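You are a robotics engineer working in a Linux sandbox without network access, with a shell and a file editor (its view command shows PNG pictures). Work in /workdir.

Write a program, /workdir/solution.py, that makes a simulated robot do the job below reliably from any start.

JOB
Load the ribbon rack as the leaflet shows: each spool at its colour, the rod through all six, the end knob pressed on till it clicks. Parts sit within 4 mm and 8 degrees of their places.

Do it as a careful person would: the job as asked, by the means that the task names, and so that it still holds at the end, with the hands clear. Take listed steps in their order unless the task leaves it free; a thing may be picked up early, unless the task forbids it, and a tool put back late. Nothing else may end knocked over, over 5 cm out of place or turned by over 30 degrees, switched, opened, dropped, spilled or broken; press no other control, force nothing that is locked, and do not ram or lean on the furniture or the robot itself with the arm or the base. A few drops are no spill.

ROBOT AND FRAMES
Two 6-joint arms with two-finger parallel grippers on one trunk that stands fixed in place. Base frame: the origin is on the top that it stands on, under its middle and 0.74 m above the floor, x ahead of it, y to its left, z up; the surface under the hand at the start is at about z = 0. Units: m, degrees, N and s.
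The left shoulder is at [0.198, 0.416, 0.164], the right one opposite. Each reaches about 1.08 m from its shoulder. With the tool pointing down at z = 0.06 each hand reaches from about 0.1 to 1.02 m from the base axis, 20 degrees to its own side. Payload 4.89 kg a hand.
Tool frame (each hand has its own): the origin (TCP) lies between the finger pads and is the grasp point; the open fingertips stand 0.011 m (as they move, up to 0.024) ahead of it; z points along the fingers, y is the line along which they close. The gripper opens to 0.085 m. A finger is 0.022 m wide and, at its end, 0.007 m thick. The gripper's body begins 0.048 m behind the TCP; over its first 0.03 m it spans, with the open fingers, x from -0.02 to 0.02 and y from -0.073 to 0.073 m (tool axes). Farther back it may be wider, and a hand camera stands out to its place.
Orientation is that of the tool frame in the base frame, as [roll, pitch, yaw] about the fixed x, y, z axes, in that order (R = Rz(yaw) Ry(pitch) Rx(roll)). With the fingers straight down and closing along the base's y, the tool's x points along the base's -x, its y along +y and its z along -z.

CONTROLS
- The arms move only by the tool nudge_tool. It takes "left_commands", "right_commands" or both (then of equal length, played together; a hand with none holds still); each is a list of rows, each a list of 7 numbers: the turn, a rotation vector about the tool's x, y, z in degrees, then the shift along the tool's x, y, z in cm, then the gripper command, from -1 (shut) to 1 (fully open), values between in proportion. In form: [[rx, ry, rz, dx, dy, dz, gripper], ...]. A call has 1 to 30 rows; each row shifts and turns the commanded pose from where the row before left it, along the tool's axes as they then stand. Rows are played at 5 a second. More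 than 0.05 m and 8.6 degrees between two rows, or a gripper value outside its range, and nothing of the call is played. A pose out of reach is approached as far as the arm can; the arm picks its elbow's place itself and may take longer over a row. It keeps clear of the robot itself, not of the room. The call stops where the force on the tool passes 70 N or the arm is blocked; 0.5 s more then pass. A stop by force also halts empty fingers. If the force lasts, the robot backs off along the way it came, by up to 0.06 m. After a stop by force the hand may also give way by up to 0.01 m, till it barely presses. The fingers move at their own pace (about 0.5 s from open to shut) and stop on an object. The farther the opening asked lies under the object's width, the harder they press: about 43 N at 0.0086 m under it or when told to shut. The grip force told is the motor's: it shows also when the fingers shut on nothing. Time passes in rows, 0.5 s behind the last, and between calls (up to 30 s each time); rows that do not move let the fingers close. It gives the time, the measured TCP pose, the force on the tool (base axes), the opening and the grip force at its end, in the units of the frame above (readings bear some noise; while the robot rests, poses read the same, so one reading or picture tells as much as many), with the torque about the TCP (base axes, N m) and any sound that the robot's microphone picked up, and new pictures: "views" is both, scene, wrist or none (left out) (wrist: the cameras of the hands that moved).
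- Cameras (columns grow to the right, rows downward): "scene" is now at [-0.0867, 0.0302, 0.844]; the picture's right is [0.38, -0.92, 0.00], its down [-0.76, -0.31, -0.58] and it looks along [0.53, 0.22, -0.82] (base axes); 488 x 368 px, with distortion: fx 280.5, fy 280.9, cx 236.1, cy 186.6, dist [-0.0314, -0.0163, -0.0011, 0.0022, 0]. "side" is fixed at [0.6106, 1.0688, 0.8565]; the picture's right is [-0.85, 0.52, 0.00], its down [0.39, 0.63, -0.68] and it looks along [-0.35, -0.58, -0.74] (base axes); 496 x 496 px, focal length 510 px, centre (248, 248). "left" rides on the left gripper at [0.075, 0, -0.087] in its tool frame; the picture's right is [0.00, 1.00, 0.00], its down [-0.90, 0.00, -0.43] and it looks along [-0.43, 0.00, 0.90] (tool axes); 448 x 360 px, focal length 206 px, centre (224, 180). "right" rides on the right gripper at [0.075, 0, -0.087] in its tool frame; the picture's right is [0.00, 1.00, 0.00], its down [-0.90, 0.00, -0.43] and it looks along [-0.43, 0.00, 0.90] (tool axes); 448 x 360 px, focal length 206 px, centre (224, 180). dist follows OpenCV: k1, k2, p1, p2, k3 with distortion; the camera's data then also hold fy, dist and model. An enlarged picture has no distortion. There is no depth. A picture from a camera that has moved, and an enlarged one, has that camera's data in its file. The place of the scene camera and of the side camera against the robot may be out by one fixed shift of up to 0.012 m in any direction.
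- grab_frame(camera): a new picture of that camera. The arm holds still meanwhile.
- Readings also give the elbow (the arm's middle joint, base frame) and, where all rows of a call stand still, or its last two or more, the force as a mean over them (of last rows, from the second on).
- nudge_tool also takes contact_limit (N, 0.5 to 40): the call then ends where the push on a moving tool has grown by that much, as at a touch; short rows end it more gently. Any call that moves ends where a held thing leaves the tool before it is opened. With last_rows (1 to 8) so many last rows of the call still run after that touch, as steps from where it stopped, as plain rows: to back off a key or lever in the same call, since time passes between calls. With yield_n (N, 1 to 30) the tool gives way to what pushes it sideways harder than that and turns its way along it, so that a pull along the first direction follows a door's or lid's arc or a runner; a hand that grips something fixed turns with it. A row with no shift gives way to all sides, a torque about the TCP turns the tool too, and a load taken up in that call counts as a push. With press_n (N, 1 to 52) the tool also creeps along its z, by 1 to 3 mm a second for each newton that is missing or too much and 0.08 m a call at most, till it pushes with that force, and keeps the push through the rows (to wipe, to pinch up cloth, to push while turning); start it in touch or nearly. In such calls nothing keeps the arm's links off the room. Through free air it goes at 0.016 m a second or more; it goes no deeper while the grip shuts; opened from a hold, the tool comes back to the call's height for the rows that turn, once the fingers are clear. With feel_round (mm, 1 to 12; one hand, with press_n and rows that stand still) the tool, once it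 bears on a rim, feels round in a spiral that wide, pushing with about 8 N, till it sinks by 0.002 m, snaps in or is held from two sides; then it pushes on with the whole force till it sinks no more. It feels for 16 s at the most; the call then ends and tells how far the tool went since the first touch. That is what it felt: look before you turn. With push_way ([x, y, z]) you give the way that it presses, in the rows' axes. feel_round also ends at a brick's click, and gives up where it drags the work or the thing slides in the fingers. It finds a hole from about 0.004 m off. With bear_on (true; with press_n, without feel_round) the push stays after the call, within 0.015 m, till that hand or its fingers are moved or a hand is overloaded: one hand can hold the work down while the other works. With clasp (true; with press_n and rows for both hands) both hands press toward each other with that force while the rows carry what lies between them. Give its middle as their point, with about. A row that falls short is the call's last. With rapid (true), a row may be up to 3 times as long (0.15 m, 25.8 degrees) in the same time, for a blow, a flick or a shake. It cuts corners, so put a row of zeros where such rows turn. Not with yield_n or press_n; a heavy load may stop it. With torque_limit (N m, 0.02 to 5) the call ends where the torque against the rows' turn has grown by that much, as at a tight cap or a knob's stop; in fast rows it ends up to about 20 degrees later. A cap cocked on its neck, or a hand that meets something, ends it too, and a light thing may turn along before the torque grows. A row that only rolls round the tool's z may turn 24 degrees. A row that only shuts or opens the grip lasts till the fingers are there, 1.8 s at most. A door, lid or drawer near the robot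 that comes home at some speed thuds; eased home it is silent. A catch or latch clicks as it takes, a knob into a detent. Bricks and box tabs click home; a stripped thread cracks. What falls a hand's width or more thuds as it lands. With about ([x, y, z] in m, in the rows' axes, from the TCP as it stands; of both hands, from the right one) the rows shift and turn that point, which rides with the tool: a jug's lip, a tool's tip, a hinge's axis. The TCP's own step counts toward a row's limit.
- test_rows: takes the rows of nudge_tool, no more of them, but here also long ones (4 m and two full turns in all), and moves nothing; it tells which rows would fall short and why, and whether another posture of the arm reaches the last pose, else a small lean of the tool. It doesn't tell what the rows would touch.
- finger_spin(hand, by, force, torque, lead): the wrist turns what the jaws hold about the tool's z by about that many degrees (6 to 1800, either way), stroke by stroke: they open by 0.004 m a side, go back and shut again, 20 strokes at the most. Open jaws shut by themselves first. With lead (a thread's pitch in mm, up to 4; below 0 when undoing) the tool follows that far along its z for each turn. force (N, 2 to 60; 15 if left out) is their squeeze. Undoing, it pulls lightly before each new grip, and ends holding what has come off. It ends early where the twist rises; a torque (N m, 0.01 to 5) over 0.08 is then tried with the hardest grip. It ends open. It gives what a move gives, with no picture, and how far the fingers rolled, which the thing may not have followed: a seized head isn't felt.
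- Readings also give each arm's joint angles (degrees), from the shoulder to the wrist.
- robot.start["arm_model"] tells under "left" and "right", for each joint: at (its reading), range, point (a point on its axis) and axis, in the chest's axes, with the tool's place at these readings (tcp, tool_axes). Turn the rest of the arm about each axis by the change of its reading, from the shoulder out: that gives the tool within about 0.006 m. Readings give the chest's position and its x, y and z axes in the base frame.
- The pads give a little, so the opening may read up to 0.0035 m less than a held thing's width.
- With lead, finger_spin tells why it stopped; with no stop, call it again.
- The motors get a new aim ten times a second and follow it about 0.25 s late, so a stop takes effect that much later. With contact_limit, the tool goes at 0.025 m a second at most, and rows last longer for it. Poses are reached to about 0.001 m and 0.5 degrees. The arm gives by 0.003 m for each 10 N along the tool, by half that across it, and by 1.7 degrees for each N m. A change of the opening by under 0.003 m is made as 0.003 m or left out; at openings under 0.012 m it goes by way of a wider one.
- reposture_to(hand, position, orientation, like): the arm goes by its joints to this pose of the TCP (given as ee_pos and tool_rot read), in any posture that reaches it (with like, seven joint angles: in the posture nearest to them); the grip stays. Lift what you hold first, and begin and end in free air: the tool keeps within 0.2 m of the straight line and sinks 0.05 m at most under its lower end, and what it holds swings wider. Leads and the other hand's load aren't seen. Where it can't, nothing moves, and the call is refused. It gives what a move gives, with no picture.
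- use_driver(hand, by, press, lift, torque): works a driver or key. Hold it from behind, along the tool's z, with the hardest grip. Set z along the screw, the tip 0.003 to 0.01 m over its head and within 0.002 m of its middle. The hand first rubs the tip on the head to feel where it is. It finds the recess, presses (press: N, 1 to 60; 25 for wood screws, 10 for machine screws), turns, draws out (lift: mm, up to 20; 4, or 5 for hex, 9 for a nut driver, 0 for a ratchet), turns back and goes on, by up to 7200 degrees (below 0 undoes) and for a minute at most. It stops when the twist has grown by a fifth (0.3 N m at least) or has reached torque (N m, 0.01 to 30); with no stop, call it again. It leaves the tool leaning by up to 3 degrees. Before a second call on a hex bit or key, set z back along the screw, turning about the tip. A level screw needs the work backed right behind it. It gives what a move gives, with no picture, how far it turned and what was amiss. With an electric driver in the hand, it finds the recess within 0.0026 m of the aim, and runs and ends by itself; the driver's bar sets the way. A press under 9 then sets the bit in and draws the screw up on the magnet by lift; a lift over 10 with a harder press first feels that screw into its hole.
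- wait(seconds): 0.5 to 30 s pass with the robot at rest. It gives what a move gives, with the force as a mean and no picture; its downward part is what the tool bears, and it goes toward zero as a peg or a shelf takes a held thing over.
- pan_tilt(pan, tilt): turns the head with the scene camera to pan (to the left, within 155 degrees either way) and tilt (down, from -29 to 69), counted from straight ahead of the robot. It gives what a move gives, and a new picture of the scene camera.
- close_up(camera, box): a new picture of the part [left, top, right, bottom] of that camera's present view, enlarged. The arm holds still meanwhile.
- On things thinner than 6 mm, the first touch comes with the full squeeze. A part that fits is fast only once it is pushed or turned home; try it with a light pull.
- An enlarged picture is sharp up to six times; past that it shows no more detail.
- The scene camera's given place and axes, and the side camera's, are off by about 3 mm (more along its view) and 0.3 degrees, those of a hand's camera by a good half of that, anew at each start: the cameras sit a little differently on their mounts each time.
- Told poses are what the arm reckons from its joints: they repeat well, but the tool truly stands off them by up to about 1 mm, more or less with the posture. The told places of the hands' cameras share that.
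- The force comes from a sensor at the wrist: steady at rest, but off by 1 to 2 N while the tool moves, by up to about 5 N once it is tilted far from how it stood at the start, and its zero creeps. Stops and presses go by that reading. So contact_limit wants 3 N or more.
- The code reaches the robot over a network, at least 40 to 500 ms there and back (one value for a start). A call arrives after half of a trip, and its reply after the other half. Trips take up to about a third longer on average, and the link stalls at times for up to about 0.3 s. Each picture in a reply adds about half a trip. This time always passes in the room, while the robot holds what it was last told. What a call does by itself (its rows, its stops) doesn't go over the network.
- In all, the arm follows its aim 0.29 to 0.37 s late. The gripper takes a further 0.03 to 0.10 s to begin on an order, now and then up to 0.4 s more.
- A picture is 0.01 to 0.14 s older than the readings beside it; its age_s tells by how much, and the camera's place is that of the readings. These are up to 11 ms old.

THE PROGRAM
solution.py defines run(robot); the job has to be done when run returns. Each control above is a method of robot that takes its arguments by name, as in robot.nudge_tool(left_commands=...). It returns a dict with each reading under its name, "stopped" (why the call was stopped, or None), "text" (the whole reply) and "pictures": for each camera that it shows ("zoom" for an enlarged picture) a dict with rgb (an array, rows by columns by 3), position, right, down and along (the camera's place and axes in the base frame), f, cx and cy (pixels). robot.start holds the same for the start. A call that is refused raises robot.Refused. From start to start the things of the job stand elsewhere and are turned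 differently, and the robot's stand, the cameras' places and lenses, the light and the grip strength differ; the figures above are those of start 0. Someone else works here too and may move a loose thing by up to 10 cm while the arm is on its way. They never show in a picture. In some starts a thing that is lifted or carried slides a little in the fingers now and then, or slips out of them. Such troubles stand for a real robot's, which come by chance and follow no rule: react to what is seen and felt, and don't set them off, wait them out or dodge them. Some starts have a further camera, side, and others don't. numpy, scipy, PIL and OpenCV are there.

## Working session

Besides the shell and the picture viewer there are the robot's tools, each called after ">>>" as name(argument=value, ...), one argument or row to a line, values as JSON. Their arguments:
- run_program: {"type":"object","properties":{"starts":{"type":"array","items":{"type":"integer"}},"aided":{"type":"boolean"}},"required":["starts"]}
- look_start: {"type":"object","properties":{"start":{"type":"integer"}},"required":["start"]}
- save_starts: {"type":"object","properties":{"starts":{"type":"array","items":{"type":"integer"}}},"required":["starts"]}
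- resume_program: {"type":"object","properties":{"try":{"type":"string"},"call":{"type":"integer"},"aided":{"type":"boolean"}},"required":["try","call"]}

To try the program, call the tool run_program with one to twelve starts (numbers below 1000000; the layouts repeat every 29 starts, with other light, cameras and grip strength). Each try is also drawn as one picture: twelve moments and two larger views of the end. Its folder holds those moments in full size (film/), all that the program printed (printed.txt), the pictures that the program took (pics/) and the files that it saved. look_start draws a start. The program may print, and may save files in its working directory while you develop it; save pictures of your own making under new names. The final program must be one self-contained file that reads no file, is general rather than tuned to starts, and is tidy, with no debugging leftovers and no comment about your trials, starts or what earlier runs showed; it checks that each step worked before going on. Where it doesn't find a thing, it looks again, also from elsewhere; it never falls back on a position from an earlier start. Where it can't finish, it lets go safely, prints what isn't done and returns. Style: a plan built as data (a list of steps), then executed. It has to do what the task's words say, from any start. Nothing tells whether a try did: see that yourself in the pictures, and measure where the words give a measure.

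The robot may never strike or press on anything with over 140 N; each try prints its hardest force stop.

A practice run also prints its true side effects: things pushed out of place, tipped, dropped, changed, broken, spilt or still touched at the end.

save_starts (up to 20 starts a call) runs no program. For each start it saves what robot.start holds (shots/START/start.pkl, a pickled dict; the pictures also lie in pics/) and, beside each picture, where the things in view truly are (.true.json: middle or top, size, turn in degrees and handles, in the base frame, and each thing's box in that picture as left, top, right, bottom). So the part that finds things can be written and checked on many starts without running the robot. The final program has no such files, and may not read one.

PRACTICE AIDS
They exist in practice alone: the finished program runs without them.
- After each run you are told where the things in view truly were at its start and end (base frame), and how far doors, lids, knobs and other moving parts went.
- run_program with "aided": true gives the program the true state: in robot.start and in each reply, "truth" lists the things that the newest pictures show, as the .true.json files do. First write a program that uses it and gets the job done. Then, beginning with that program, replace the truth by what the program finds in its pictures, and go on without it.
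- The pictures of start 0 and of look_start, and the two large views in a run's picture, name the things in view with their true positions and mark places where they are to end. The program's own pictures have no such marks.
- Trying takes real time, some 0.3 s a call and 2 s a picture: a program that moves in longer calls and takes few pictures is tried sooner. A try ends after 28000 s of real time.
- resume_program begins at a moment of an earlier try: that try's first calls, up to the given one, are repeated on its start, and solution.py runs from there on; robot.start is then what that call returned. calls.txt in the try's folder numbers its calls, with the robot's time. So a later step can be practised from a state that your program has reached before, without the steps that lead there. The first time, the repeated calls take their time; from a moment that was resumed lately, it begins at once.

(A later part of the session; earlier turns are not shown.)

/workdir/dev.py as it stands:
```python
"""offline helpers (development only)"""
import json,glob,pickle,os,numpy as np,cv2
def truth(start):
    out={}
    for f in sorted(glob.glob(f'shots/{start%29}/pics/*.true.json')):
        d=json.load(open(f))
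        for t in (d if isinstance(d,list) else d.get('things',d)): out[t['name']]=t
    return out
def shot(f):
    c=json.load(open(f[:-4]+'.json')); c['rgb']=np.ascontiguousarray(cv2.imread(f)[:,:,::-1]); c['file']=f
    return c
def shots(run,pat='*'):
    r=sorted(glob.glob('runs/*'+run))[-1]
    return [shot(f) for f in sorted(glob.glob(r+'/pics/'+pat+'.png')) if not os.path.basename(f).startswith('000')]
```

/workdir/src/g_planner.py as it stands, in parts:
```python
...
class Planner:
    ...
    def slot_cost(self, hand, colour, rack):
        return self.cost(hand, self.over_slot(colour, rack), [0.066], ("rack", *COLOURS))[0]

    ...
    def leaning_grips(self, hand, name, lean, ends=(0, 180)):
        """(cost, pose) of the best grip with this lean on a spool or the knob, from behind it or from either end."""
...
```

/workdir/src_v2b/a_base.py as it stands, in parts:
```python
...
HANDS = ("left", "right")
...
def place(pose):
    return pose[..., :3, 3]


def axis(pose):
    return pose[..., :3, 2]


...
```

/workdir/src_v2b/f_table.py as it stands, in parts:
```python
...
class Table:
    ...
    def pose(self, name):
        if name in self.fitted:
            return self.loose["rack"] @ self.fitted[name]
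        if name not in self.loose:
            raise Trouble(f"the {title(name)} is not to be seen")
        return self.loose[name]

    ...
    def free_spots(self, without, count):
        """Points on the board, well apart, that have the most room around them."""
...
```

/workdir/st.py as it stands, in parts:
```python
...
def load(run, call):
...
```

>>> run_program(
  starts=[87,89,91,93,95,96,97,99,100,101,102,104],
  aided=true,
)

```text
start 87: the program ran to its end; ended at 675 s after 311 calls; force stops 0; side effects: none; picture: runs/023_start87/film.png
truly, at the start (base frame, m): ribbon rack middle [0.338, 0.327, 0.04], turned -107.0 degrees; red ribbon spool middle [0.203, 0.082, 0.02], turned -100.0 degrees; orange ribbon spool middle [0.399, 0.531, 0.022], turned 61.0 degrees; yellow ribbon spool middle [0.197, 0.18, 0.019], turned 55.0 degrees; green ribbon spool middle [0.319, 0.666, 0.022], turned 77.0 degrees; blue ribbon spool middle [0.4, 0.697, 0.022], turned 5.0 degrees; purple ribbon spool middle [0.256, 0.584, 0.022], turned 95.0 degrees; spool rod middle [0.458, 0.138, 0.03], turned 180.0 degrees; rod end knob middle [0.487, 0.533, 0.02], turned 115.0 degrees; storage label middle [0.267, 0.825, 0.075], turned -90.0 degrees; label feeder middle [0.293, 0.825, 0.038], turned -90.0 degrees; washing soda box middle [0.317, 0.965, 0.018], turned 3.0 degrees; rod rest middle [0.457, 0.14, 0.02], turned -90.0 degrees; liner box middle [0.317, 1.05, 0.02], turned -2.0 degrees; polishing cloth middle [0.285, -0.185, 0.019], its own corners [[0.326, -0.287, 0.002], [0.292, -0.167, 0.001], [0.291, -0.086, 0.001], [0.172, -0.256, 0.001]], 35% lying open
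truly, at the end (base frame, m): ribbon rack middle [0.339, 0.331, 0.04], turned -107.0 degrees; red ribbon spool middle [0.368, 0.407, 0.051], turned -17.0 degrees; orange ribbon spool middle [0.359, 0.376, 0.051], turned 163.0 degrees; yellow ribbon spool middle [0.35, 0.346, 0.051], turned 163.0 degrees; green ribbon spool middle [0.339, 0.313, 0.051], turned -17.0 degrees; blue ribbon spool middle [0.331, 0.285, 0.051], turned -17.0 degrees; purple ribbon spool middle [0.322, 0.254, 0.051], turned -17.0 degrees; spool rod middle [0.343, 0.325, 0.053], turned 163.0 degrees; rod end knob middle [0.379, 0.443, 0.053], turned 163.0 degrees; ribbon rack leaflet middle [0.631, 0.34, 0.142], turned -90.0 degrees; grey work board middle [0.472, 0.34, 0.005], turned -90.0 degrees; rod rest middle [0.458, 0.14, 0.02], turned -90.0 degrees; polishing cloth middle [0.285, -0.185, 0.019], its own corners [[0.326, -0.287, 0.002], [0.292, -0.167, 0.001], [0.291, -0.086, 0.001], [0.172, -0.256, 0.001]], 35% lying open
The rack is loaded and the knob has clicked.

start 89: the program ran to its end; ended at 876 s after 430 calls; force stops 0; side effects: none; picture: runs/023_start89/film.png
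truly, at the start (base frame, m): ribbon rack middle [0.375, 0.44, 0.04], turned -86.0 degrees; red ribbon spool middle [0.254, 0.014, 0.022], turned 169.0 degrees; orange ribbon spool middle [0.38, 0.615, 0.022], turned -75.0 degrees; yellow ribbon spool middle [0.215, 0.13, 0.022], turned -79.0 degrees; green ribbon spool middle [0.244, 0.711, 0.022], turned -90.0 degrees; blue ribbon spool middle [0.392, 0.701, 0.022], turned -105.0 degrees; purple ribbon spool middle [0.217, 0.599, 0.022], turned 103.0 degrees; spool rod middle [0.452, 0.154, 0.03], turned 180.0 degrees; rod end knob middle [0.464, 0.654, 0.02], turned 41.0 degrees; storage label middle [0.267, 0.825, 0.075], turned -90.0 degrees; label feeder middle [0.293, 0.825, 0.038], turned -90.0 degrees; washing soda box middle [0.317, 0.965, 0.018], turned 3.0 degrees; liner box middle [0.317, 1.05, 0.02], turned -2.0 degrees; rod rest middle [0.451, 0.156, 0.02], turned -90.0 degrees; carton leaflet middle [0.516, 1.14, 0.133], turned -90.0 degrees; polishing cloth middle [0.285, -0.185, 0.019], its own corners [[0.326, -0.287, 0.002], [0.292, -0.167, 0.001], [0.291, -0.086, 0.001], [0.172, -0.256, 0.001]], 35% lying open
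truly, at the end (base frame, m): ribbon rack middle [0.385, 0.421, 0.04], turned -91.0 degrees; red ribbon spool middle [0.392, 0.502, 0.051], turned 179.0 degrees; orange ribbon spool middle [0.392, 0.469, 0.051], turned -1.0 degrees; yellow ribbon spool middle [0.391, 0.437, 0.051], turned 0.0 degrees; green ribbon spool middle [0.391, 0.404, 0.051], turned 180.0 degrees; blue ribbon spool middle [0.391, 0.372, 0.051], turned 179.0 degrees; purple ribbon spool middle [0.39, 0.341, 0.051], turned -1.0 degrees; spool rod middle [0.391, 0.416, 0.053], turned 179.0 degrees; rod end knob middle [0.392, 0.539, 0.053], turned 180.0 degrees; ribbon rack leaflet middle [0.627, 0.355, 0.142], turned -90.0 degrees; grey work board middle [0.468, 0.356, 0.005], turned -90.0 degrees; rod rest middle [0.452, 0.156, 0.02], turned -90.0 degrees; polishing cloth middle [0.285, -0.185, 0.019], its own corners [[0.326, -0.287, 0.002], [0.292, -0.167, 0.001], [0.291, -0.086, 0.001], [0.172, -0.256, 0.001]], 35% lying open
Could not press the knob on at the red end: the left hand touched something on its way in.
Could not press the knob on at the red end: the left hand touched something on its way in.
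hanging: (array([-1.209e+02, -1.000e-01,  4.400e+01]), 90)
The rack is loaded and the knob has clicked.

start 91: the program ran to its end; ended at 693 s after 352 calls; force stops 0; side effects: none; picture: runs/023_start91/film.png
truly, at the start (base frame, m): ribbon rack middle [0.347, 0.374, 0.04], turned -25.0 degrees; red ribbon spool middle [0.311, -0.047, 0.022], turned 4.0 degrees; orange ribbon spool middle [0.375, 0.552, 0.022], turned -4.0 degrees; yellow ribbon spool middle [0.218, 0.068, 0.022], turned 83.0 degrees; green ribbon spool middle [0.251, 0.704, 0.022], turned 150.0 degrees; blue ribbon spool middle [0.416, 0.693, 0.022], turned 150.0 degrees; purple ribbon spool middle [0.264, 0.557, 0.022], turned -113.0 degrees; spool rod middle [0.458, 0.138, 0.03], turned 180.0 degrees; rod end knob middle [0.47, 0.54, 0.02], turned -159.0 degrees; storage label middle [0.267, 0.825, 0.075], turned -90.0 degrees; label feeder middle [0.293, 0.825, 0.038], turned -90.0 degrees; washing soda box middle [0.317, 0.965, 0.018], turned 3.0 degrees; liner box middle [0.317, 1.05, 0.02], turned -2.0 degrees; rod rest middle [0.457, 0.14, 0.02], turned -90.0 degrees; polishing cloth middle [0.285, -0.185, 0.019], its own corners [[0.326, -0.287, 0.002], [0.292, -0.167, 0.001], [0.291, -0.086, 0.001], [0.172, -0.256, 0.001]], 35% lying open; carton leaflet middle [0.516, 1.14, 0.133], turned -90.0 degrees
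truly, at the end (base frame, m): ribbon rack middle [0.334, 0.312, 0.04], turned -102.0 degrees; red ribbon spool middle [0.356, 0.389, 0.051], turned -12.0 degrees; orange ribbon spool middle [0.35, 0.357, 0.051], turned 168.0 degrees; yellow ribbon spool middle [0.343, 0.326, 0.051], turned 168.0 degrees; green ribbon spool middle [0.337, 0.295, 0.051], turned 168.0 degrees; blue ribbon spool middle [0.33, 0.264, 0.051], turned 168.0 degrees; purple ribbon spool middle [0.323, 0.232, 0.051], turned 168.0 degrees; spool rod middle [0.339, 0.306, 0.053], turned 168.0 degrees; rod end knob middle [0.364, 0.426, 0.053], turned -12.0 degrees; ribbon rack leaflet middle [0.631, 0.34, 0.142], turned -90.0 degrees; grey work board middle [0.472, 0.34, 0.005], turned -90.0 degrees; polishing cloth middle [0.285, -0.185, 0.019], its own corners [[0.326, -0.287, 0.002], [0.292, -0.167, 0.001], [0.291, -0.086, 0.001], [0.172, -0.256, 0.001]], 35% lying open; rod rest middle [0.458, 0.14, 0.02], turned -89.0 degrees
Could not put the orange spool at its dot: the left fingers shut to 0 mm, not to 56 mm.
hanging: (array([-120.8,   -1.5,   44. ]), 90)
The rack is loaded and the knob has clicked.

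start 93: the program ran to its end; ended at 590 s after 335 calls; force stops 0; side effects: none; picture: runs/023_start93/film.png
truly, at the start (base frame, m): ribbon rack middle [0.384, 0.343, 0.04], turned 12.0 degrees; red ribbon spool middle [0.263, -0.026, 0.022], turned -117.0 degrees; orange ribbon spool middle [0.377, 0.556, 0.022], turned -91.0 degrees; yellow ribbon spool middle [0.221, 0.188, 0.022], turned -27.0 degrees; green ribbon spool middle [0.268, 0.63, 0.022], turned -5.0 degrees; blue ribbon spool middle [0.414, 0.669, 0.022], turned 2.0 degrees; purple ribbon spool middle [0.256, 0.53, 0.022], turned -162.0 degrees; spool rod middle [0.446, 0.133, 0.03], turned 179.0 degrees; rod end knob middle [0.445, 0.456, 0.02], turned -55.0 degrees; rod rest middle [0.445, 0.135, 0.02], turned -91.0 degrees; storage label middle [0.267, 0.825, 0.075], turned -90.0 degrees; label feeder middle [0.293, 0.825, 0.038], turned -90.0 degrees; washing soda box middle [0.317, 0.965, 0.018], turned 3.0 degrees; ribbon rack leaflet middle [0.622, 0.332, 0.142], turned -91.0 degrees; liner box middle [0.317, 1.05, 0.02], turned -2.0 degrees; grey work board middle [0.464, 0.335, 0.005], turned -91.0 degrees
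truly, at the end (base frame, m): ribbon rack middle [0.356, 0.386, 0.04], turned -91.0 degrees; red ribbon spool middle [0.363, 0.467, 0.051], turned 179.0 degrees; orange ribbon spool middle [0.363, 0.435, 0.051], turned -1.0 degrees; yellow ribbon spool middle [0.362, 0.401, 0.051], turned -1.0 degrees; green ribbon spool middle [0.362, 0.37, 0.051], turned 179.0 degrees; blue ribbon spool middle [0.361, 0.337, 0.051], turned -1.0 degrees; purple ribbon spool middle [0.361, 0.307, 0.051], turned -1.0 degrees; spool rod middle [0.362, 0.382, 0.053], turned 179.0 degrees; rod end knob middle [0.364, 0.504, 0.053], turned 179.0 degrees; ribbon rack leaflet middle [0.622, 0.332, 0.142], turned -91.0 degrees; grey work board middle [0.464, 0.335, 0.005], turned -91.0 degrees; polishing cloth middle [0.285, -0.185, 0.019], its own corners [[0.326, -0.287, 0.002], [0.292, -0.167, 0.001], [0.291, -0.086, 0.001], [0.172, -0.256, 0.001]], 35% lying open; rod rest middle [0.445, 0.135, 0.02], turned -91.0 degrees
hanging: (array([-120.1,   -0.4,   44. ]), 90)
The rack is loaded and the knob has clicked.

start 95: the program ran to its end; ended at 637 s after 333 calls; force stops 0; side effects: none; picture: runs/023_start95/film.png
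truly, at the start (base frame, m): ribbon rack middle [0.353, 0.394, 0.04], turned 170.0 degrees; red ribbon spool middle [0.196, 0.074, 0.019], turned -41.0 degrees; orange ribbon spool middle [0.382, 0.56, 0.022], turned -90.0 degrees; yellow ribbon spool middle [0.29, 0.097, 0.022], turned -111.0 degrees; green ribbon spool middle [0.292, 0.706, 0.022], turned -111.0 degrees; blue ribbon spool middle [0.435, 0.718, 0.022], turned 9.0 degrees; purple ribbon spool middle [0.269, 0.531, 0.022], turned 150.0 degrees; spool rod middle [0.458, 0.138, 0.03], turned 180.0 degrees; rod end knob middle [0.466, 0.521, 0.02], turned 41.0 degrees; storage label middle [0.267, 0.825, 0.075], turned -90.0 degrees; label feeder middle [0.293, 0.825, 0.038], turned -90.0 degrees; washing soda box middle [0.317, 0.965, 0.018], turned 3.0 degrees; liner box middle [0.317, 1.05, 0.02], turned -2.0 degrees; rod rest middle [0.457, 0.14, 0.02], turned -90.0 degrees; polishing cloth middle [0.285, -0.185, 0.019], its own corners [[0.326, -0.287, 0.002], [0.292, -0.167, 0.001], [0.291, -0.086, 0.001], [0.172, -0.256, 0.001]], 35% lying open; carton leaflet middle [0.516, 1.14, 0.133], turned -90.0 degrees
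truly, at the end (base frame, m): ribbon rack middle [0.363, 0.358, 0.04], turned -102.0 degrees; red ribbon spool middle [0.386, 0.436, 0.051], turned -12.0 degrees; orange ribbon spool middle [0.379, 0.404, 0.051], turned 168.0 degrees; yellow ribbon spool middle [0.373, 0.373, 0.051], turned -12.0 degrees; green ribbon spool middle [0.366, 0.342, 0.051], turned 168.0 degrees; blue ribbon spool middle [0.359, 0.311, 0.051], turned -12.0 degrees; purple ribbon spool middle [0.352, 0.279, 0.051], turned -12.0 degrees; spool rod middle [0.368, 0.352, 0.053], turned 168.0 degrees; rod end knob middle [0.394, 0.472, 0.053], turned 168.0 degrees; ribbon rack leaflet middle [0.631, 0.34, 0.142], turned -90.0 degrees; grey work board middle [0.472, 0.34, 0.005], turned -90.0 degrees; polishing cloth middle [0.285, -0.185, 0.019], its own corners [[0.326, -0.287, 0.002], [0.292, -0.167, 0.001], [0.291, -0.086, 0.001], [0.172, -0.256, 0.001]], 35% lying open; rod rest middle [0.457, 0.14, 0.02], turned -90.0 degrees
hanging: (array([-118.9,    0.4,   44. ]), 90)
The rack is loaded and the knob has clicked.

start 96: the program ran to its end; ended at 701 s after 360 calls; force stops 0; side effects: none; picture: runs/023_start96/film.png
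truly, at the start (base frame, m): ribbon rack middle [0.317, 0.326, 0.04], turned -81.0 degrees; red ribbon spool middle [0.202, 0.049, 0.022], turned -116.0 degrees; orange ribbon spool middle [0.367, 0.534, 0.022], turned -89.0 degrees; yellow ribbon spool middle [0.281, 0.103, 0.022], turned -89.0 degrees; green ribbon spool middle [0.199, 0.632, 0.022], turned 116.0 degrees; blue ribbon spool middle [0.38, 0.607, 0.022], turned -95.0 degrees; purple ribbon spool middle [0.211, 0.438, 0.022], turned -2.0 degrees; spool rod middle [0.447, 0.112, 0.03], turned -179.0 degrees; rod end knob middle [0.453, 0.577, 0.02], turned 95.0 degrees; rod rest middle [0.446, 0.115, 0.02], turned -89.0 degrees; storage label middle [0.267, 0.825, 0.075], turned -90.0 degrees; label feeder middle [0.293, 0.825, 0.038], turned -90.0 degrees; washing soda box middle [0.317, 0.965, 0.018], turned 3.0 degrees; ribbon rack leaflet middle [0.617, 0.316, 0.142], turned -89.0 degrees; liner box middle [0.317, 1.05, 0.02], turned -2.0 degrees; grey work board middle [0.459, 0.315, 0.005], turned -89.0 degrees
truly, at the end (base frame, m): ribbon rack middle [0.338, 0.321, 0.04], turned -101.0 degrees; red ribbon spool middle [0.36, 0.399, 0.051], turned -11.0 degrees; orange ribbon spool middle [0.353, 0.368, 0.051], turned 169.0 degrees; yellow ribbon spool middle [0.347, 0.336, 0.051], turned -11.0 degrees; green ribbon spool middle [0.341, 0.305, 0.051], turned -11.0 degrees; blue ribbon spool middle [0.334, 0.272, 0.051], turned 169.0 degrees; purple ribbon spool middle [0.328, 0.242, 0.051], turned 169.0 degrees; spool rod middle [0.343, 0.316, 0.053], turned 169.0 degrees; rod end knob middle [0.367, 0.436, 0.053], turned 169.0 degrees; ribbon rack leaflet middle [0.617, 0.316, 0.142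], turned -89.0 degrees; grey work board middle [0.459, 0.315, 0.005], turned -89.0 degrees; rod rest middle [0.446, 0.115, 0.02], turned -89.0 degrees; polishing cloth middle [0.285, -0.185, 0.019], its own corners [[0.326, -0.287, 0.002], [0.292, -0.167, 0.001], [0.291, -0.086, 0.001], [0.172, -0.256, 0.001]], 35% lying open
hanging: (array([-120.1,   -0.2,   44. ]), 90)
The rack is loaded and the knob has clicked.

start 97: the program ran to its end; ended at 632 s after 332 calls; force stops 0; side effects: none; picture: runs/023_start97/film.png
truly, at the start (base frame, m): ribbon rack middle [0.31, 0.396, 0.04], turned -9.0 degrees; red ribbon spool middle [0.252, -0.005, 0.022], turned -126.0 degrees; orange ribbon spool middle [0.332, 0.556, 0.022], turned -75.0 degrees; yellow ribbon spool middle [0.205, 0.209, 0.022], turned -59.0 degrees; green ribbon spool middle [0.263, 0.671, 0.022], turned 83.0 degrees; blue ribbon spool middle [0.419, 0.643, 0.022], turned -159.0 degrees; purple ribbon spool middle [0.236, 0.561, 0.022], turned -48.0 degrees; spool rod middle [0.438, 0.122, 0.03], turned -180.0 degrees; rod end knob middle [0.437, 0.523, 0.02], turned -142.0 degrees; storage label middle [0.267, 0.825, 0.075], turned -90.0 degrees; label feeder middle [0.293, 0.825, 0.038], turned -90.0 degrees; washing soda box middle [0.317, 0.965, 0.018], turned 3.0 degrees; rod rest middle [0.437, 0.124, 0.02], turned -90.0 degrees; liner box middle [0.317, 1.05, 0.02], turned -2.0 degrees; carton leaflet middle [0.516, 1.14, 0.133], turned -90.0 degrees; polishing cloth middle [0.285, -0.185, 0.019], its own corners [[0.326, -0.287, 0.002], [0.292, -0.167, 0.001], [0.291, -0.086, 0.001], [0.172, -0.256, 0.001]], 35% lying open
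truly, at the end (base frame, m): ribbon rack middle [0.362, 0.371, 0.04], turned -90.0 degrees; red ribbon spool middle [0.369, 0.452, 0.051], turned 0.0 degrees; orange ribbon spool middle [0.369, 0.42, 0.051], turned 0.0 degrees; yellow ribbon spool middle [0.369, 0.387, 0.051], turned -1.0 degrees; green ribbon spool middle [0.368, 0.356, 0.051], turned 180.0 degrees; blue ribbon spool middle [0.368, 0.324, 0.051], turned 180.0 degrees; purple ribbon spool middle [0.368, 0.29, 0.051], turned 180.0 degrees; spool rod middle [0.368, 0.366, 0.053], turned 180.0 degrees; rod end knob middle [0.369, 0.489, 0.053], turned 0.0 degrees; ribbon rack leaflet middle [0.611, 0.324, 0.142], turned -90.0 degrees; grey work board middle [0.452, 0.324, 0.005], turned -90.0 degrees; polishing cloth middle [0.285, -0.185, 0.019], its own corners [[0.326, -0.287, 0.002], [0.292, -0.167, 0.001], [0.291, -0.086, 0.001], [0.172, -0.256, 0.001]], 35% lying open; rod rest middle [0.439, 0.124, 0.02], turned -90.0 degrees
hanging: (array([-1.203e+02,  1.000e-01,  4.400e+01]), 90)
The rack is loaded and the knob has clicked.

start 99: the program ran to its end; ended at 910 s after 480 calls; force stops 0; side effects: none; picture: runs/023_start99/film.png
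truly, at the start (base frame, m): ribbon rack middle [0.346, 0.36, 0.04], turned -90.0 degrees; red ribbon spool middle [0.313, -0.033, 0.022], turned -104.0 degrees; orange ribbon spool middle [0.39, 0.612, 0.022], turned -176.0 degrees; yellow ribbon spool middle [0.247, 0.1, 0.022], turned -155.0 degrees; green ribbon spool middle [0.3, 0.702, 0.022], turned -175.0 degrees; blue ribbon spool middle [0.398, 0.729, 0.022], turned -87.0 degrees; purple ribbon spool middle [0.278, 0.604, 0.022], turned -116.0 degrees; spool rod middle [0.458, 0.138, 0.03], turned 180.0 degrees; rod end knob middle [0.481, 0.529, 0.02], turned 43.0 degrees; storage label middle [0.267, 0.825, 0.075], turned -90.0 degrees; rod rest middle [0.457, 0.14, 0.02], turned -90.0 degrees; label feeder middle [0.293, 0.825, 0.038], turned -90.0 degrees; washing soda box middle [0.317, 0.965, 0.018], turned 3.0 degrees; liner box middle [0.317, 1.05, 0.02], turned -2.0 degrees; polishing cloth middle [0.285, -0.185, 0.019], its own corners [[0.326, -0.287, 0.002], [0.292, -0.167, 0.001], [0.291, -0.086, 0.001], [0.172, -0.256, 0.001]], 35% lying open; grey work board middle [0.472, 0.34, 0.005], turned -90.0 degrees
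truly, at the end (base frame, m): ribbon rack middle [0.377, 0.404, 0.04], turned -90.0 degrees; red ribbon spool middle [0.384, 0.486, 0.051], turned 180.0 degrees; orange ribbon spool middle [0.384, 0.454, 0.051], turned 180.0 degrees; yellow ribbon spool middle [0.384, 0.422, 0.051], turned 0.0 degrees; green ribbon spool middle [0.384, 0.39, 0.051], turned 180.0 degrees; blue ribbon spool middle [0.383, 0.358, 0.051], turned 0.0 degrees; purple ribbon spool middle [0.383, 0.326, 0.051], turned 180.0 degrees; spool rod middle [0.384, 0.4, 0.053], turned 180.0 degrees; rod end knob middle [0.384, 0.523, 0.053], turned 180.0 degrees; ribbon rack leaflet middle [0.631, 0.34, 0.142], turned -90.0 degrees; grey work board middle [0.472, 0.34, 0.005], turned -90.0 degrees; polishing cloth middle [0.285, -0.185, 0.019], its own corners [[0.326, -0.287, 0.002], [0.292, -0.167, 0.001], [0.291, -0.086, 0.001], [0.172, -0.256, 0.001]], 35% lying open; rod rest middle [0.457, 0.14, 0.02], turned -90.0 degrees
Could not check the right camera: the views of the rack do not agree.
Could not put the green spool at its dot: the left hand touched something on its way in.
Could not put the green spool at its dot: the left hand was stopped on its way: stopped in row 15 (left hand): the held thing left the tool; the commanded pose is now the measured one.
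Could not put the blue spool at its dot: the left hand was stopped on its way: stopped in row 8 (left hand): the held thing left the tool; the commanded pose is now the measured one.
Could not put the blue spool at its dot: the blue spool has slipped out of the fingers.
Could not put the blue spool at its dot: the blue spool has slipped out of the fingers.
The rack is loaded and the knob has clicked.

start 100: the program ran to its end; ended at 784 s after 396 calls; force stops 0; side effects: none; picture: runs/023_start100/film.png
truly, at the start (base frame, m): ribbon rack middle [0.388, 0.419, 0.04], turned 29.0 degrees; red ribbon spool middle [0.307, -0.006, 0.022], turned -146.0 degrees; orange ribbon spool middle [0.382, 0.56, 0.022], turned -90.0 degrees; yellow ribbon spool middle [0.321, 0.083, 0.022], turned -115.0 degrees; green ribbon spool middle [0.204, 0.638, 0.02], turned -123.0 degrees; blue ribbon spool middle [0.385, 0.692, 0.022], turned 71.0 degrees; purple ribbon spool middle [0.292, 0.56, 0.022], turned -90.0 degrees; spool rod middle [0.458, 0.138, 0.03], turned 180.0 degrees; rod end knob middle [0.491, 0.571, 0.02], turned 90.0 degrees; rod rest middle [0.457, 0.14, 0.02], turned -90.0 degrees; storage label middle [0.267, 0.825, 0.075], turned -90.0 degrees; ribbon rack leaflet middle [0.631, 0.34, 0.142], turned -90.0 degrees; label feeder middle [0.293, 0.825, 0.038], turned -90.0 degrees; washing soda box middle [0.317, 0.965, 0.018], turned 3.0 degrees; liner box middle [0.317, 1.05, 0.02], turned -2.0 degrees; grey work board middle [0.472, 0.34, 0.005], turned -90.0 degrees
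truly, at the end (base frame, m): ribbon rack middle [0.364, 0.356, 0.04], turned -102.0 degrees; red ribbon spool middle [0.386, 0.434, 0.051], turned 168.0 degrees; orange ribbon spool middle [0.38, 0.403, 0.051], turned -12.0 degrees; yellow ribbon spool middle [0.373, 0.371, 0.051], turned -12.0 degrees; green ribbon spool middle [0.366, 0.339, 0.051], turned 168.0 degrees; blue ribbon spool middle [0.36, 0.308, 0.051], turned -12.0 degrees; purple ribbon spool middle [0.353, 0.276, 0.051], turned -12.0 degrees; spool rod middle [0.369, 0.35, 0.053], turned 168.0 degrees; rod end knob middle [0.394, 0.47, 0.053], turned 168.0 degrees; ribbon rack leaflet middle [0.631, 0.34, 0.142], turned -90.0 degrees; grey work board middle [0.472, 0.34, 0.005], turned -90.0 degrees; polishing cloth middle [0.285, -0.185, 0.019], its own corners [[0.326, -0.287, 0.002], [0.292, -0.167, 0.001], [0.291, -0.086, 0.001], [0.172, -0.256, 0.001]], 35% lying open; rod rest middle [0.458, 0.14, 0.02], turned -89.0 degrees
Could not put the purple spool at its dot: the purple spool has slipped out of the fingers.
Could not put the purple spool at its dot: the purple spool has slipped out of the fingers.
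hanging: (array([-1.196e+02, -1.000e-01,  4.400e+01]), 90)
The rack is loaded and the knob has clicked.

start 101: the program ran to its end; ended at 615 s after 334 calls; force stops 0; side effects: none; picture: runs/023_start101/film.png
truly, at the start (base frame, m): ribbon rack middle [0.35, 0.373, 0.04], turned 160.0 degrees; red ribbon spool middle [0.227, 0.028, 0.022], turned -4.0 degrees; orange ribbon spool middle [0.388, 0.509, 0.022], turned 72.0 degrees; yellow ribbon spool middle [0.313, 0.078, 0.022], turned 116.0 degrees; green ribbon spool middle [0.22, 0.653, 0.022], turned -55.0 degrees; blue ribbon spool middle [0.403, 0.699, 0.022], turned -122.0 degrees; purple ribbon spool middle [0.285, 0.56, 0.022], turned 167.0 degrees; spool rod middle [0.45, 0.109, 0.03], turned -180.0 degrees; rod end knob middle [0.449, 0.58, 0.02], turned -105.0 degrees; rod rest middle [0.45, 0.111, 0.02], turned -90.0 degrees; grey work board middle [0.464, 0.311, 0.005], turned -90.0 degrees; ribbon rack leaflet middle [0.622, 0.312, 0.142], turned -90.0 degrees; polishing cloth middle [0.285, -0.185, 0.019], its own corners [[0.326, -0.287, 0.002], [0.292, -0.167, 0.001], [0.291, -0.086, 0.001], [0.172, -0.256, 0.001]], 35% lying open; storage label middle [0.267, 0.825, 0.075], turned -90.0 degrees; label feeder middle [0.293, 0.825, 0.038], turned -90.0 degrees
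truly, at the end (base frame, m): ribbon rack middle [0.337, 0.3, 0.04], turned -101.0 degrees; red ribbon spool middle [0.359, 0.378, 0.051], turned -12.0 degrees; orange ribbon spool middle [0.352, 0.346, 0.051], turned 169.0 degrees; yellow ribbon spool middle [0.346, 0.315, 0.051], turned 169.0 degrees; green ribbon spool middle [0.34, 0.283, 0.051], turned 169.0 degrees; blue ribbon spool middle [0.333, 0.251, 0.051], turned 169.0 degrees; purple ribbon spool middle [0.327, 0.221, 0.051], turned -11.0 degrees; spool rod middle [0.342, 0.294, 0.053], turned 169.0 degrees; rod end knob middle [0.366, 0.414, 0.053], turned -11.0 degrees; ribbon rack leaflet middle [0.622, 0.312, 0.142], turned -90.0 degrees; grey work board middle [0.464, 0.311, 0.005], turned -90.0 degrees; rod rest middle [0.45, 0.111, 0.02], turned -90.0 degrees; polishing cloth middle [0.285, -0.185, 0.019], its own corners [[0.326, -0.287, 0.002], [0.292, -0.167, 0.001], [0.291, -0.086, 0.001], [0.172, -0.256, 0.001]], 35% lying open
hanging: (array([-120.4,   -1. ,   44. ]), 90)
The rack is loaded and the knob has clicked.

start 102: the program ran to its end; ended at 702 s after 370 calls; force stops 0; side effects: none; picture: runs/023_start102/film.png
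truly, at the start (base frame, m): ribbon rack middle [0.363, 0.376, 0.04], turned 149.0 degrees; red ribbon spool middle [0.239, -0.014, 0.022], turned 124.0 degrees; orange ribbon spool middle [0.385, 0.528, 0.022], turned 157.0 degrees; yellow ribbon spool middle [0.195, 0.183, 0.019], turned 105.0 degrees; green ribbon spool middle [0.26, 0.646, 0.022], turned -95.0 degrees; blue ribbon spool middle [0.426, 0.717, 0.022], turned 92.0 degrees; purple ribbon spool middle [0.284, 0.561, 0.022], turned -90.0 degrees; spool rod middle [0.453, 0.139, 0.03], turned -180.0 degrees; rod end knob middle [0.447, 0.523, 0.02], turned 175.0 degrees; storage label middle [0.267, 0.825, 0.075], turned -90.0 degrees; label feeder middle [0.293, 0.825, 0.038], turned -90.0 degrees; washing soda box middle [0.317, 0.965, 0.018], turned 3.0 degrees; liner box middle [0.317, 1.05, 0.02], turned -2.0 degrees; rod rest middle [0.452, 0.142, 0.02], turned -90.0 degrees; carton leaflet middle [0.516, 1.14, 0.133], turned -90.0 degrees; polishing cloth middle [0.285, -0.185, 0.019], its own corners [[0.326, -0.287, 0.002], [0.292, -0.167, 0.001], [0.291, -0.086, 0.001], [0.172, -0.256, 0.001]], 35% lying open
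truly, at the end (base frame, m): ribbon rack middle [0.345, 0.336, 0.04], turned -102.0 degrees; red ribbon spool middle [0.368, 0.413, 0.051], turned 167.0 degrees; orange ribbon spool middle [0.361, 0.382, 0.051], turned -12.0 degrees; yellow ribbon spool middle [0.354, 0.351, 0.051], turned 168.0 degrees; green ribbon spool middle [0.347, 0.32, 0.051], turned 167.0 degrees; blue ribbon spool middle [0.341, 0.289, 0.051], turned -13.0 degrees; purple ribbon spool middle [0.333, 0.256, 0.051], turned 167.0 degrees; spool rod middle [0.35, 0.33, 0.053], turned 168.0 degrees; rod end knob middle [0.376, 0.45, 0.053], turned -12.0 degrees; ribbon rack leaflet middle [0.625, 0.343, 0.142], turned -90.0 degrees; grey work board middle [0.466, 0.342, 0.005], turned -90.0 degrees; polishing cloth middle [0.285, -0.185, 0.019], its own corners [[0.326, -0.287, 0.002], [0.292, -0.167, 0.001], [0.291, -0.086, 0.001], [0.172, -0.256, 0.001]], 35% lying open; rod rest middle [0.452, 0.142, 0.02], turned -90.0 degrees
Could not check the right camera: the views of the rack do not agree.
hanging: (array([-119.8,   -0.8,   44. ]), 90)
The rack is loaded and the knob has clicked.

start 104: the program ran to its end; ended at 335 s after 161 calls; force stops 0; side effects: none; picture: runs/023_start104/film.png
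truly, at the start (base frame, m): ribbon rack middle [0.393, 0.373, 0.04], turned 167.0 degrees; red ribbon spool middle [0.306, -0.032, 0.022], turned -141.0 degrees; orange ribbon spool middle [0.426, 0.581, 0.022], turned 22.0 degrees; yellow ribbon spool middle [0.213, 0.167, 0.022], turned -124.0 degrees; green ribbon spool middle [0.263, 0.638, 0.022], turned -93.0 degrees; blue ribbon spool middle [0.372, 0.7, 0.022], turned -29.0 degrees; purple ribbon spool middle [0.269, 0.546, 0.022], turned 52.0 degrees; spool rod middle [0.458, 0.138, 0.03], turned 180.0 degrees; rod end knob middle [0.449, 0.468, 0.02], turned -94.0 degrees; storage label middle [0.267, 0.825, 0.075], turned -90.0 degrees; rod rest middle [0.457, 0.14, 0.02], turned -90.0 degrees; label feeder middle [0.293, 0.825, 0.038], turned -90.0 degrees; washing soda box middle [0.317, 0.965, 0.018], turned 3.0 degrees; liner box middle [0.317, 1.05, 0.02], turned -2.0 degrees; carton leaflet middle [0.516, 1.14, 0.133], turned -90.0 degrees; ribbon rack leaflet middle [0.631, 0.34, 0.142], turned -90.0 degrees
truly, at the end (base frame, m): ribbon rack middle [0.363, 0.383, 0.04], turned -90.0 degrees; red ribbon spool middle [0.369, 0.463, 0.051], turned 180.0 degrees; orange ribbon spool middle [0.369, 0.431, 0.051], turned 0.0 degrees; yellow ribbon spool middle [0.213, 0.167, 0.022], turned -124.0 degrees; green ribbon spool middle [0.263, 0.638, 0.022], turned -93.0 degrees; blue ribbon spool middle [0.372, 0.7, 0.022], turned -29.0 degrees; purple ribbon spool middle [0.269, 0.546, 0.022], turned 52.0 degrees; spool rod middle [0.458, 0.138, 0.03], turned 180.0 degrees; rod end knob middle [0.449, 0.468, 0.02], turned -94.0 degrees; ribbon rack leaflet middle [0.631, 0.34, 0.142], turned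 -90.0 degrees; grey work board middle [0.472, 0.34, 0.005], turned -90.0 degrees; polishing cloth middle [0.285, -0.185, 0.019], its own corners [[0.326, -0.287, 0.002], [0.292, -0.167, 0.001], [0.291, -0.086, 0.001], [0.172, -0.256, 0.001]], 35% lying open
Could not put the yellow spool at its dot: no hand has room to stand the yellow spool on its rim.
Could not put the yellow spool at its dot: no hand has room to stand the yellow spool on its rim.
Could not put the yellow spool at its dot: no hand has room to stand the yellow spool on its rim.
Could not put the yellow spool at its dot: no hand has room to stand the yellow spool on its rim.
Not done: the yellow spool is not in its slot; the green spool is not in its slot; the blue spool is not in its slot; the purple spool is not in its slot; the rod is not through; the knob has not clicked onto the rod.
```

```bash
cd /workdir && cat st.py; grep -n "TROUBLE" runs/023_start104/log.txt | head -3; n=$(grep -n "TROUBLE" runs/023_start104/log.txt | head -1 | cut -d: -f1); sed -n "$((n-6)),$((n+2))p" runs/023_start104/log.txt | cut -c1-220; ls runs/023_start104/*.pkl | head -20; cat src/f_table.py | head -75
```

```text
"""load a saved state offline: from st import *; job = load('014_start35', 258)"""
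import glob, pickle, numpy as np
src = "".join(open(f).read() for f in sorted(glob.glob('/workdir/src/*.py')))
exec(compile(src, "solution_src", "exec"), globals())
from dev import shot, shots, truth
np.set_printoptions(precision=4, suppress=True, linewidth=160)
def load(run, call):
    st = pickle.load(open(f'/workdir/runs/{run}/state_{call:03d}.pkl', 'rb'))
    class Fake: pass
    fake = Fake(); fake.start = dict(st["start"], pictures={h: dict(p, rgb=np.zeros((360, 448, 3))) for h, p in st["pics"].items()})
    job = Job(fake); b = job.body
    b.asked, b.aim = st["asked"], st["aim"]
    b.reading = dict(b.reading)
    for h in HANDS:
        b.reading[h + "_ee_pos"] = place(b.aim[h]); b.reading[h + "_tool_rot"] = Rotation.from_matrix(b.aim[h][:3, :3]).as_euler("xyz", degrees=True)
        b.reading[h + "_grip_width"] = WIDTH[st["held"][h][0]] if st["held"][h] else b.asked[h]
        if st["held"][h]: b.hold(h, *st["held"][h])
    job.table.__dict__.update(st["table"]); job.eyes.mount = st["mount"]; job.taken_at = st["taken_at"]; job.way_out = st["way_out"]
    return job
150:!! TROUBLE no hand has room to stand the yellow spool on its rim
192:!! TROUBLE no hand has room to stand the yellow spool on its rim
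233:!! TROUBLE no hand has room to stand the yellow spool on its rim
  #106 t=232.5  {'cl': 4.0} left x8 at [369.2, 431.2, 78.8] miss [0.4, 0.0, -0.1] 0.34deg F [0.1, 0.1, 0.1] w 55.6  
  #107 t=235.6  {'cl': 4.0} left x11 at [369.3, 431.5, 58.5] miss [0.5, 0.3, 5.6] 0.39deg F [0.2, -0.1, 0.4] w 55.6 STOP touch 
  #108 t=237.0   left x1 at [369.3, 431.5, 58.5] miss [0.5, 0.3, -0.0] 0.39deg F [0.0, 0.1, -0.1] w 68.3  
  #109 t=238.9   left x4 at [369.1, 431.7, 88.3] miss [0.3, 0.5, -0.2] 0.34deg F [0.1, 0.1, -0.2] w 68.3  
  #110 t=240.6   left x3 at [369.1, 431.6, 138.8] miss [0.3, 0.4, 0.3] 0.34deg F [0.3, 0.1, -0.7] w 68.3  
== put the yellow spool at its dot (call 110, cpu 9)
!! TROUBLE no hand has room to stand the yellow spool on its rim
== let go (call 110, cpu 10)
  #111 t=242.9 wait {'seconds': 1.0}   
runs/023_start104/state_000.pkl
runs/023_start104/state_005.pkl
runs/023_start104/state_009.pkl
runs/023_start104/state_019.pkl
runs/023_start104/state_030.pkl
runs/023_start104/state_037.pkl
runs/023_start104/state_052.pkl
runs/023_start104/state_082.pkl
runs/023_start104/state_110.pkl
runs/023_start104/state_113.pkl
runs/023_start104/state_116.pkl
runs/023_start104/state_120.pkl
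runs/023_start104/state_126.pkl
runs/023_start104/state_129.pkl
runs/023_start104/state_131.pkl
runs/023_start104/state_135.pkl
runs/023_start104/state_141.pkl
runs/023_start104/state_144.pkl
runs/023_start104/state_146.pkl
runs/023_start104/state_150.pkl


# ---------------------------------------------------------------- what is known of the table

def seat(colour):
    """A spool's place in the rack's frame."""
    return shift(SLOT_X[colour], 0, SEAT_Z) @ turn(y=90)


def on_rod_axis(x):
    """The pose, in the rack's frame, of a rod that points to the red end and has its tip at x."""
    return shift(x, 0, HOLE_Z) @ turn(y=-90)


ROD_HOME = on_rod_axis(PLATE_OUTER - ROD_SHAFT)
ROD_HEAD = shift(z=KNOB_HALF - ROD_LENGTH)
KNOB_HOME = shift(-PLATE_OUTER - KNOB_HALF, 0, HOLE_Z) @ turn(y=90)


class Table:
    """The board, the leaflet, the loose parts and those that have been fitted to the rack."""

    CLUTTER_TOP, LEAFLET_TOP = 0.08, 0.29

    def __init__(self):
        self.board = self.leaflet = None
        self.loose, self.fitted = {}, {}
        self.surveyed = False

    def pose(self, name):
        if name in self.fitted:
            return self.loose["rack"] @ self.fitted[name]
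        if name not in self.loose:
            raise Trouble(f"the {title(name)} is not to be seen")
        return self.loose[name]

    def rod_out(self):
        """How far the rod still has to go in."""
        return place(self.fitted["rod"])[0] - place(ROD_HOME)[0] if "rod" in self.fitted else np.inf

    def floor(self, point):
        x, y, _ = np.abs(apply(inverse(self.board), point))
        return BOARD_TOP if x < BOARD_DEPTH / 2 and y < BOARD_WIDTH / 2 else 0.0

    def area(self, margin):
        """The x range and y range of the board in front of the leaflet, with a margin."""
        x, y, _ = place(self.board)
        return ((x - BOARD_DEPTH / 2 - margin, self.leaflet[0, 3]),
                (y - BOARD_WIDTH / 2 - margin, y + BOARD_WIDTH / 2 + margin))

    def ground(self):
        top = block(np.eye(4), (-2, 2), (-2, 2), (-1, 0))
        if self.board is None:
            return [top]
        return [top, block(self.board, (-BOARD_DEPTH / 2, BOARD_DEPTH / 2), (-BOARD_WIDTH / 2, BOARD_WIDTH / 2),
                           (-1, BOARD_TOP))]

    def fixtures(self):
        """The robot's head on its pole, the leaflet, and whatever may stand behind and beside the board."""
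        base = np.eye(4)
        solids = [drum(base, 0.04, (0, 0.8)), drum(shift(-0.04), 0.12, (0.72, 1.0))]
        if self.leaflet is None:
            return solids + [block(base, (x, 2), (-2, 2), (0, top))
                             for x, top in ((-2, self.CLUTTER_TOP), (0.32, self.LEAFLET_TOP), (0.7, 2))]
        half, (x, y, _) = LEAFLET_WIDTH / 2 + 0.012, place(self.board)
        solids.append(block(base, (x + BOARD_DEPTH / 2, 2), (-2, 2), (0, 2)))
        solids.append(block(raised(self.leaflet, BOARD_TOP) @ turn(y=-LEAFLET_SLOPE), (0, LEAFLET_LENGTH),
                            (-half, half), (-0.2, 3 * MM)))
        across = [apply(inverse(self.board), place(self.pose(name)))[1] for name in COLOURS if name in self.loose]
        for side in (-1, 1):
            clear = max([BOARD_WIDTH / 2 + 0.02] + [side * spool + 0.042 for spool in across])
            solids += [block(self.board, (-0.3, 0.3), (side * clear, side * 2), (0, self.CLUTTER_TOP)),
                       block(base, (0.38, 2), (y + side * 0.5, side * 2), (0, self.LEAFLET_TOP))]
        if not self.surveyed:
            solids.append(block(self.board, (-0.32, 0.3), (-0.45, 0.45), (0, self.CLUTTER_TOP)))
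```

```bash
cd /workdir && cat src/b_arm.py
```

```text
# ---------------------------------------------------------------- the arms

def fingertip(opening):
    """How far the fingertips stand ahead of the TCP at this opening."""
    return math.sqrt(0.0575 ** 2 - (opening / 2 - 0.0055) ** 2) - 0.033


def finger_balls(opening):
    """Points on both fingers and their links, in the tool frame."""
    tip, inner = fingertip(opening), opening / 2
    pad = [(inner + out, tip - back) for back, thick in ((0, 7 * MM), (0.009, 8 * MM), (0.018, 0.01), (0.028, 0.013))
           for out in (0, thick)]
    links = [(inner + out, tip - back) for out, back in ((0, 0.038), (0.015, 0.036), (0.03, 0.042), (0.031, 0.054))]
    knuckle = max(inner + 0.031, 0.064)
    links += [(links[-1][0] + (knuckle - links[-1][0]) * s, links[-1][1] + (-0.1 - links[-1][1]) * s)
              for s in (0.25, 0.5, 0.75, 1)]
    points = [(x, side * y, z) for outline, half in ((pad, FINGER_HALF), (links, 0.015))
              for y, z in outline for x in (-half, 0, half) for side in (-1, 1)]
    return as_balls(points)


PALM_BALLS = np.vstack([
    as_balls([(x, y, -0.05) for x in (-0.018, 0, 0.018) for y in (-0.03, -0.015, 0, 0.015, 0.03)], 3 * MM),
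    as_balls(circle(0.031, -0.087, 12), 0.01),
    [(0, 0, -0.115, 0.043), (0.08, 0, -0.098, 0.024), (0.055, 0, -0.11, 0.015), (-0.042, 0, -0.098, 0.028)]])


class Arm:
    """The kinematics and the body of one arm; the left arm is the mirror image of the right one."""

    UPPER, FORE, OFFSET, WRIST, TOOL = 0.425, 0.392, 0.134, 0.1, 0.242
    LOW = np.array([-160, -85, 20, -55, 22, -170])
    HIGH = np.array([160, 100, 161, 262, 158, 170])

    def __init__(self, hand, start):
        self.mirror = np.array([1.0, -1.0 if hand == "left" else 1.0, 1.0])
        self.base = np.array(start["arm_model"][hand]["point"][0]) + start["chest position"]
        self.column = as_balls([self.base - UP * drop for drop in (-0.01, 0.04, 0.09, 0.14)], 0.072)

    def joints(self, poses):
        """The joint angles that reach the poses; not a number where one is out of reach."""
        x, z = poses[..., :3, 0] * self.mirror, axis(poses) * self.mirror
        wrist = (place(poses) - self.base) * self.mirror - self.TOOL * z
        with np.errstate(invalid="ignore"):
            pan = (np.arctan2(wrist[..., 1], wrist[..., 0])
                   - np.arcsin(self.OFFSET / np.hypot(wrist[..., 0], wrist[..., 1])))
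            ahead, aside = self._headings(pan)
            pitch = np.arctan2(-z[..., 2], (z * ahead).sum(-1))
            out = (wrist * ahead).sum(-1) - self.WRIST * np.sin(pitch)
            high = wrist[..., 2] - self.WRIST * np.cos(pitch)
            elbow = np.arccos((out ** 2 + high ** 2 - self.UPPER ** 2 - self.FORE ** 2) / (2 * self.UPPER * self.FORE))
        lift = np.arctan2(out, high) - np.arctan2(self.FORE * np.sin(elbow), self.UPPER + self.FORE * np.cos(elbow))
        back = -self._pointing(ahead, pitch)
        roll = np.arctan2((x * np.cross(z, back)).sum(-1), (x * back).sum(-1))
        swing = np.arccos(np.clip((z * aside).sum(-1), -1, 1))
        return np.degrees(np.stack([pan, lift, elbow, lift + elbow + np.pi / 2 - pitch, swing, roll], -1))

    def slack(self, joints):
        """How many degrees the joints stay inside their ranges."""
        return np.nan_to_num(np.minimum(joints - self.LOW, self.HIGH - joints).min(-1), nan=-1.0)

    def poses(self, joints):
        _, _, _, link, wrist, z = self._chain(joints)
        roll = np.radians(joints[..., 5:])
        x = (-link * np.cos(roll) - np.cross(z, link) * np.sin(roll)) * self.mirror
        poses = np.tile(np.eye(4), joints.shape[:-1] + (1, 1))
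        poses[..., :3, 3] = (wrist + self.TOOL * z) * self.mirror + self.base
        z = z * self.mirror
        poses[..., :3, :3] = np.stack([x, np.cross(z, x), z], -1)
        return poses

    def balls(self, joints):
        """Balls that enclose the upper arm, the forearm and the wrist."""
        aside, elbow, end, link, wrist, z = self._chain(joints)
        bend = end + self.OFFSET * aside

        def along(*rods):
            parts = [as_balls((a + (b - a) * s) * self.mirror + self.base, radius)
                     for a, b, radius, count in rods for s in np.linspace(0, 1, count)]
            return np.stack(parts, -2)

        return (along((0.06 * aside, 0.155 * aside, 0.064, 3), (0.138 * aside, elbow + 0.138 * aside, 0.058, 9)),
                along((elbow, elbow + 0.15 * aside, 0.062, 3), (elbow, end, 0.048, 9)),
                along((end, bend, 0.047, 4), (bend - 0.015 * link, wrist, 0.047, 3),
                      (wrist - 0.015 * z, wrist + 0.1 * z, 0.046, 4)))

    def _chain(self, joints):
        pan, lift, elbow, bend, swing, _ = np.moveaxis(np.radians(joints), -1, 0)
        ahead, aside = self._headings(pan)
        pitch = lift + elbow + np.pi / 2 - bend
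        middle = self.UPPER * self._pointing(ahead, lift)
        end = middle + self.FORE * self._pointing(ahead, lift + elbow)
        link = self._pointing(ahead, pitch)
        z = np.sin(swing)[..., None] * self._pointing(ahead, pitch + np.pi / 2) + np.cos(swing)[..., None] * aside
        return aside, middle, end, link, end + self.OFFSET * aside + self.WRIST * link, z

    @staticmethod
    def _headings(pan):
        cos, sin, zero = np.cos(pan), np.sin(pan), np.zeros_like(pan)
        return np.stack([cos, sin, zero], -1), np.stack([-sin, cos, zero], -1)

    @staticmethod
    def _pointing(ahead, from_upright):
        return np.sin(from_upright)[..., None] * ahead + np.cos(from_upright)[..., None] * UP
```

```bash
cd /workdir && sed -n 75,126p src/f_table.py; cat > t2.py <<'EOF'
from st import *
job = load('023_start104', 110); P, T = job.planner, job.table
for n, p in T.loose.items(): print(n, np.round(place(p), 3), np.round(axis(p), 2))
for hand in HANDS:
    for lean in (55, 45, 35, 65, 25, -25, -35, -45, 75, -55, -65):
        print(hand, lean, P.leaning_grips(hand, "yellow", lean)[0])
spots = T.free_spots(["yellow"], 10); print([(np.round(s, 3), round(r, 3)) for s, r in spots])
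print({h: P.slot_cost(h, "yellow", T.pose("rack")) for h in HANDS})
EOF
python3 t2.py
```

```text
            solids.append(block(self.board, (-0.32, 0.3), (-0.45, 0.45), (0, self.CLUTTER_TOP)))
        return solids

    def things(self, without=()):
        """The fixtures and every part but those named."""
        names = [name for name in (*self.loose, *self.fitted) if name not in without]
        return self.fixtures() + [solid for name in names for solid in solids_of(name, self.pose(name))]

    def solids(self, without=()):
        return self.ground() + self.things(without)

    def free_spots(self, without, count):
        """Points on the board, well apart, that have the most room around them."""
        xs, ys = np.arange(0.045 - BOARD_DEPTH / 2, 0.1, 0.01), np.arange(-0.33, 0.331, 0.01)
        spots = apply(self.board, [(x, y, BOARD_TOP) for x in xs for y in ys])
        room = room_around(as_balls(spots + 0.015 * UP)[:, None], self.things(without), 0.15)
        room = np.minimum(room, 2 * (apply(inverse(self.board), spots)[:, 0] + BOARD_DEPTH / 2))
        chosen = []
        while len(chosen) < count and room.max() > 0.045:
            chosen.append((spots[np.argmax(room)], room.max()))
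            room[np.linalg.norm(spots - chosen[-1][0], axis=1) < 0.055] = 0
        return chosen


class Eyes:
    """The two hand cameras."""

    MOST_ZOOM = 5

    def __init__(self, body):
        self.body = body
        self.mount, self.checked = {hand: np.eye(4) for hand in HANDS}, set()
        self.lens = {hand: Picture(body.reading["pictures"][hand], np.eye(4)) for hand in HANDS}
        for hand, lens in self.lens.items():
            lens.pose = inverse(body.pose(hand)) @ lens.pose

    def pixels(self, hand, tool, points):
        return self.lens[hand].project(apply(inverse(tool), points))

    def wide(self, hand):
        return Picture(self.body.call("grab_frame", camera=hand)["pictures"][hand], self.mount[hand])

    def close(self, hand, points, margin=0.015):
        """An enlarged picture of the part of the view that holds the points."""
        size = np.array(self.lens[hand].rgb.shape[1::-1])
        corners = np.array(list(itertools.product((-margin, margin), (-margin, margin), (0,))))
        pixels = self.pixels(hand, self.body.pose(hand), (np.reshape(points, (-1, 1, 3)) + corners).reshape(-1, 3))
        low, high = np.clip([pixels.min(0), pixels.max(0)], 0, size)
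        span = size * max(((high - low) / size).max(), 1 / self.MOST_ZOOM)
        corner = np.clip((low + high - span) / 2, 0, size - span)
        box = [round(float(v)) for v in (*corner, *(corner + span))]
        return Picture(self.body.call("close_up", camera=hand, box=box)["pictures"]["zoom"], self.mount[hand])
rod [0.46  0.262 0.03 ] [0. 1. 0.]
knob [0.449 0.469 0.02 ] [ 1.   -0.07  0.  ]
yellow [0.213 0.168 0.014] [ 0.03 -0.01 -1.  ]
green [0.264 0.639 0.022] [ 0.    0.06 -1.  ]
blue [0.374 0.701 0.022] [ 0.02  0.02 -1.  ]
purple [0.27  0.546 0.022] [ 0.  0. -1.]
rest [0.46  0.137 0.009] [0. 0. 1.]
rack [0.371 0.383 0.009] [0. 0. 1.]
left 55 inf
left 45 inf
left 35 inf
left 65 inf
left 25 inf
left -25 inf
left -35 inf
left -45 inf
left 75 inf
left -55 inf
left -65 inf
right 55 inf
right 45 inf
right 35 inf
right 65 inf
right 25 inf
right -25 inf
right -35 inf
right -45 inf
right 75 inf
right -55 inf
right -65 inf
[(array([0.289, 0.08 , 0.009]), np.float64(0.15)), (array([0.289, 0.14 , 0.009]), np.float64(0.131)), (array([0.329, 0.04 , 0.009]), np.float64(0.11)), (array([0.339, 0.11 , 0.009]), np.float64(0.105)), (array([0.339, 0.17 , 0.009]), np.float64(0.098)), (array([0.489, 0.65 , 0.009]), np.float64(0.097)), (array([0.439, 0.59 , 0.009]), np.float64(0.096)), (array([0.569, 0.03 , 0.009]), np.float64(0.091)), (array([0.269, 0.02 , 0.009]), np.float64(0.09)), (array([0.259, 0.19 , 0.009]), np.float64(0.09))]
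{'left': np.float64(0.2161098892310966), 'right': np.float64(2.6857072052520983)}
```

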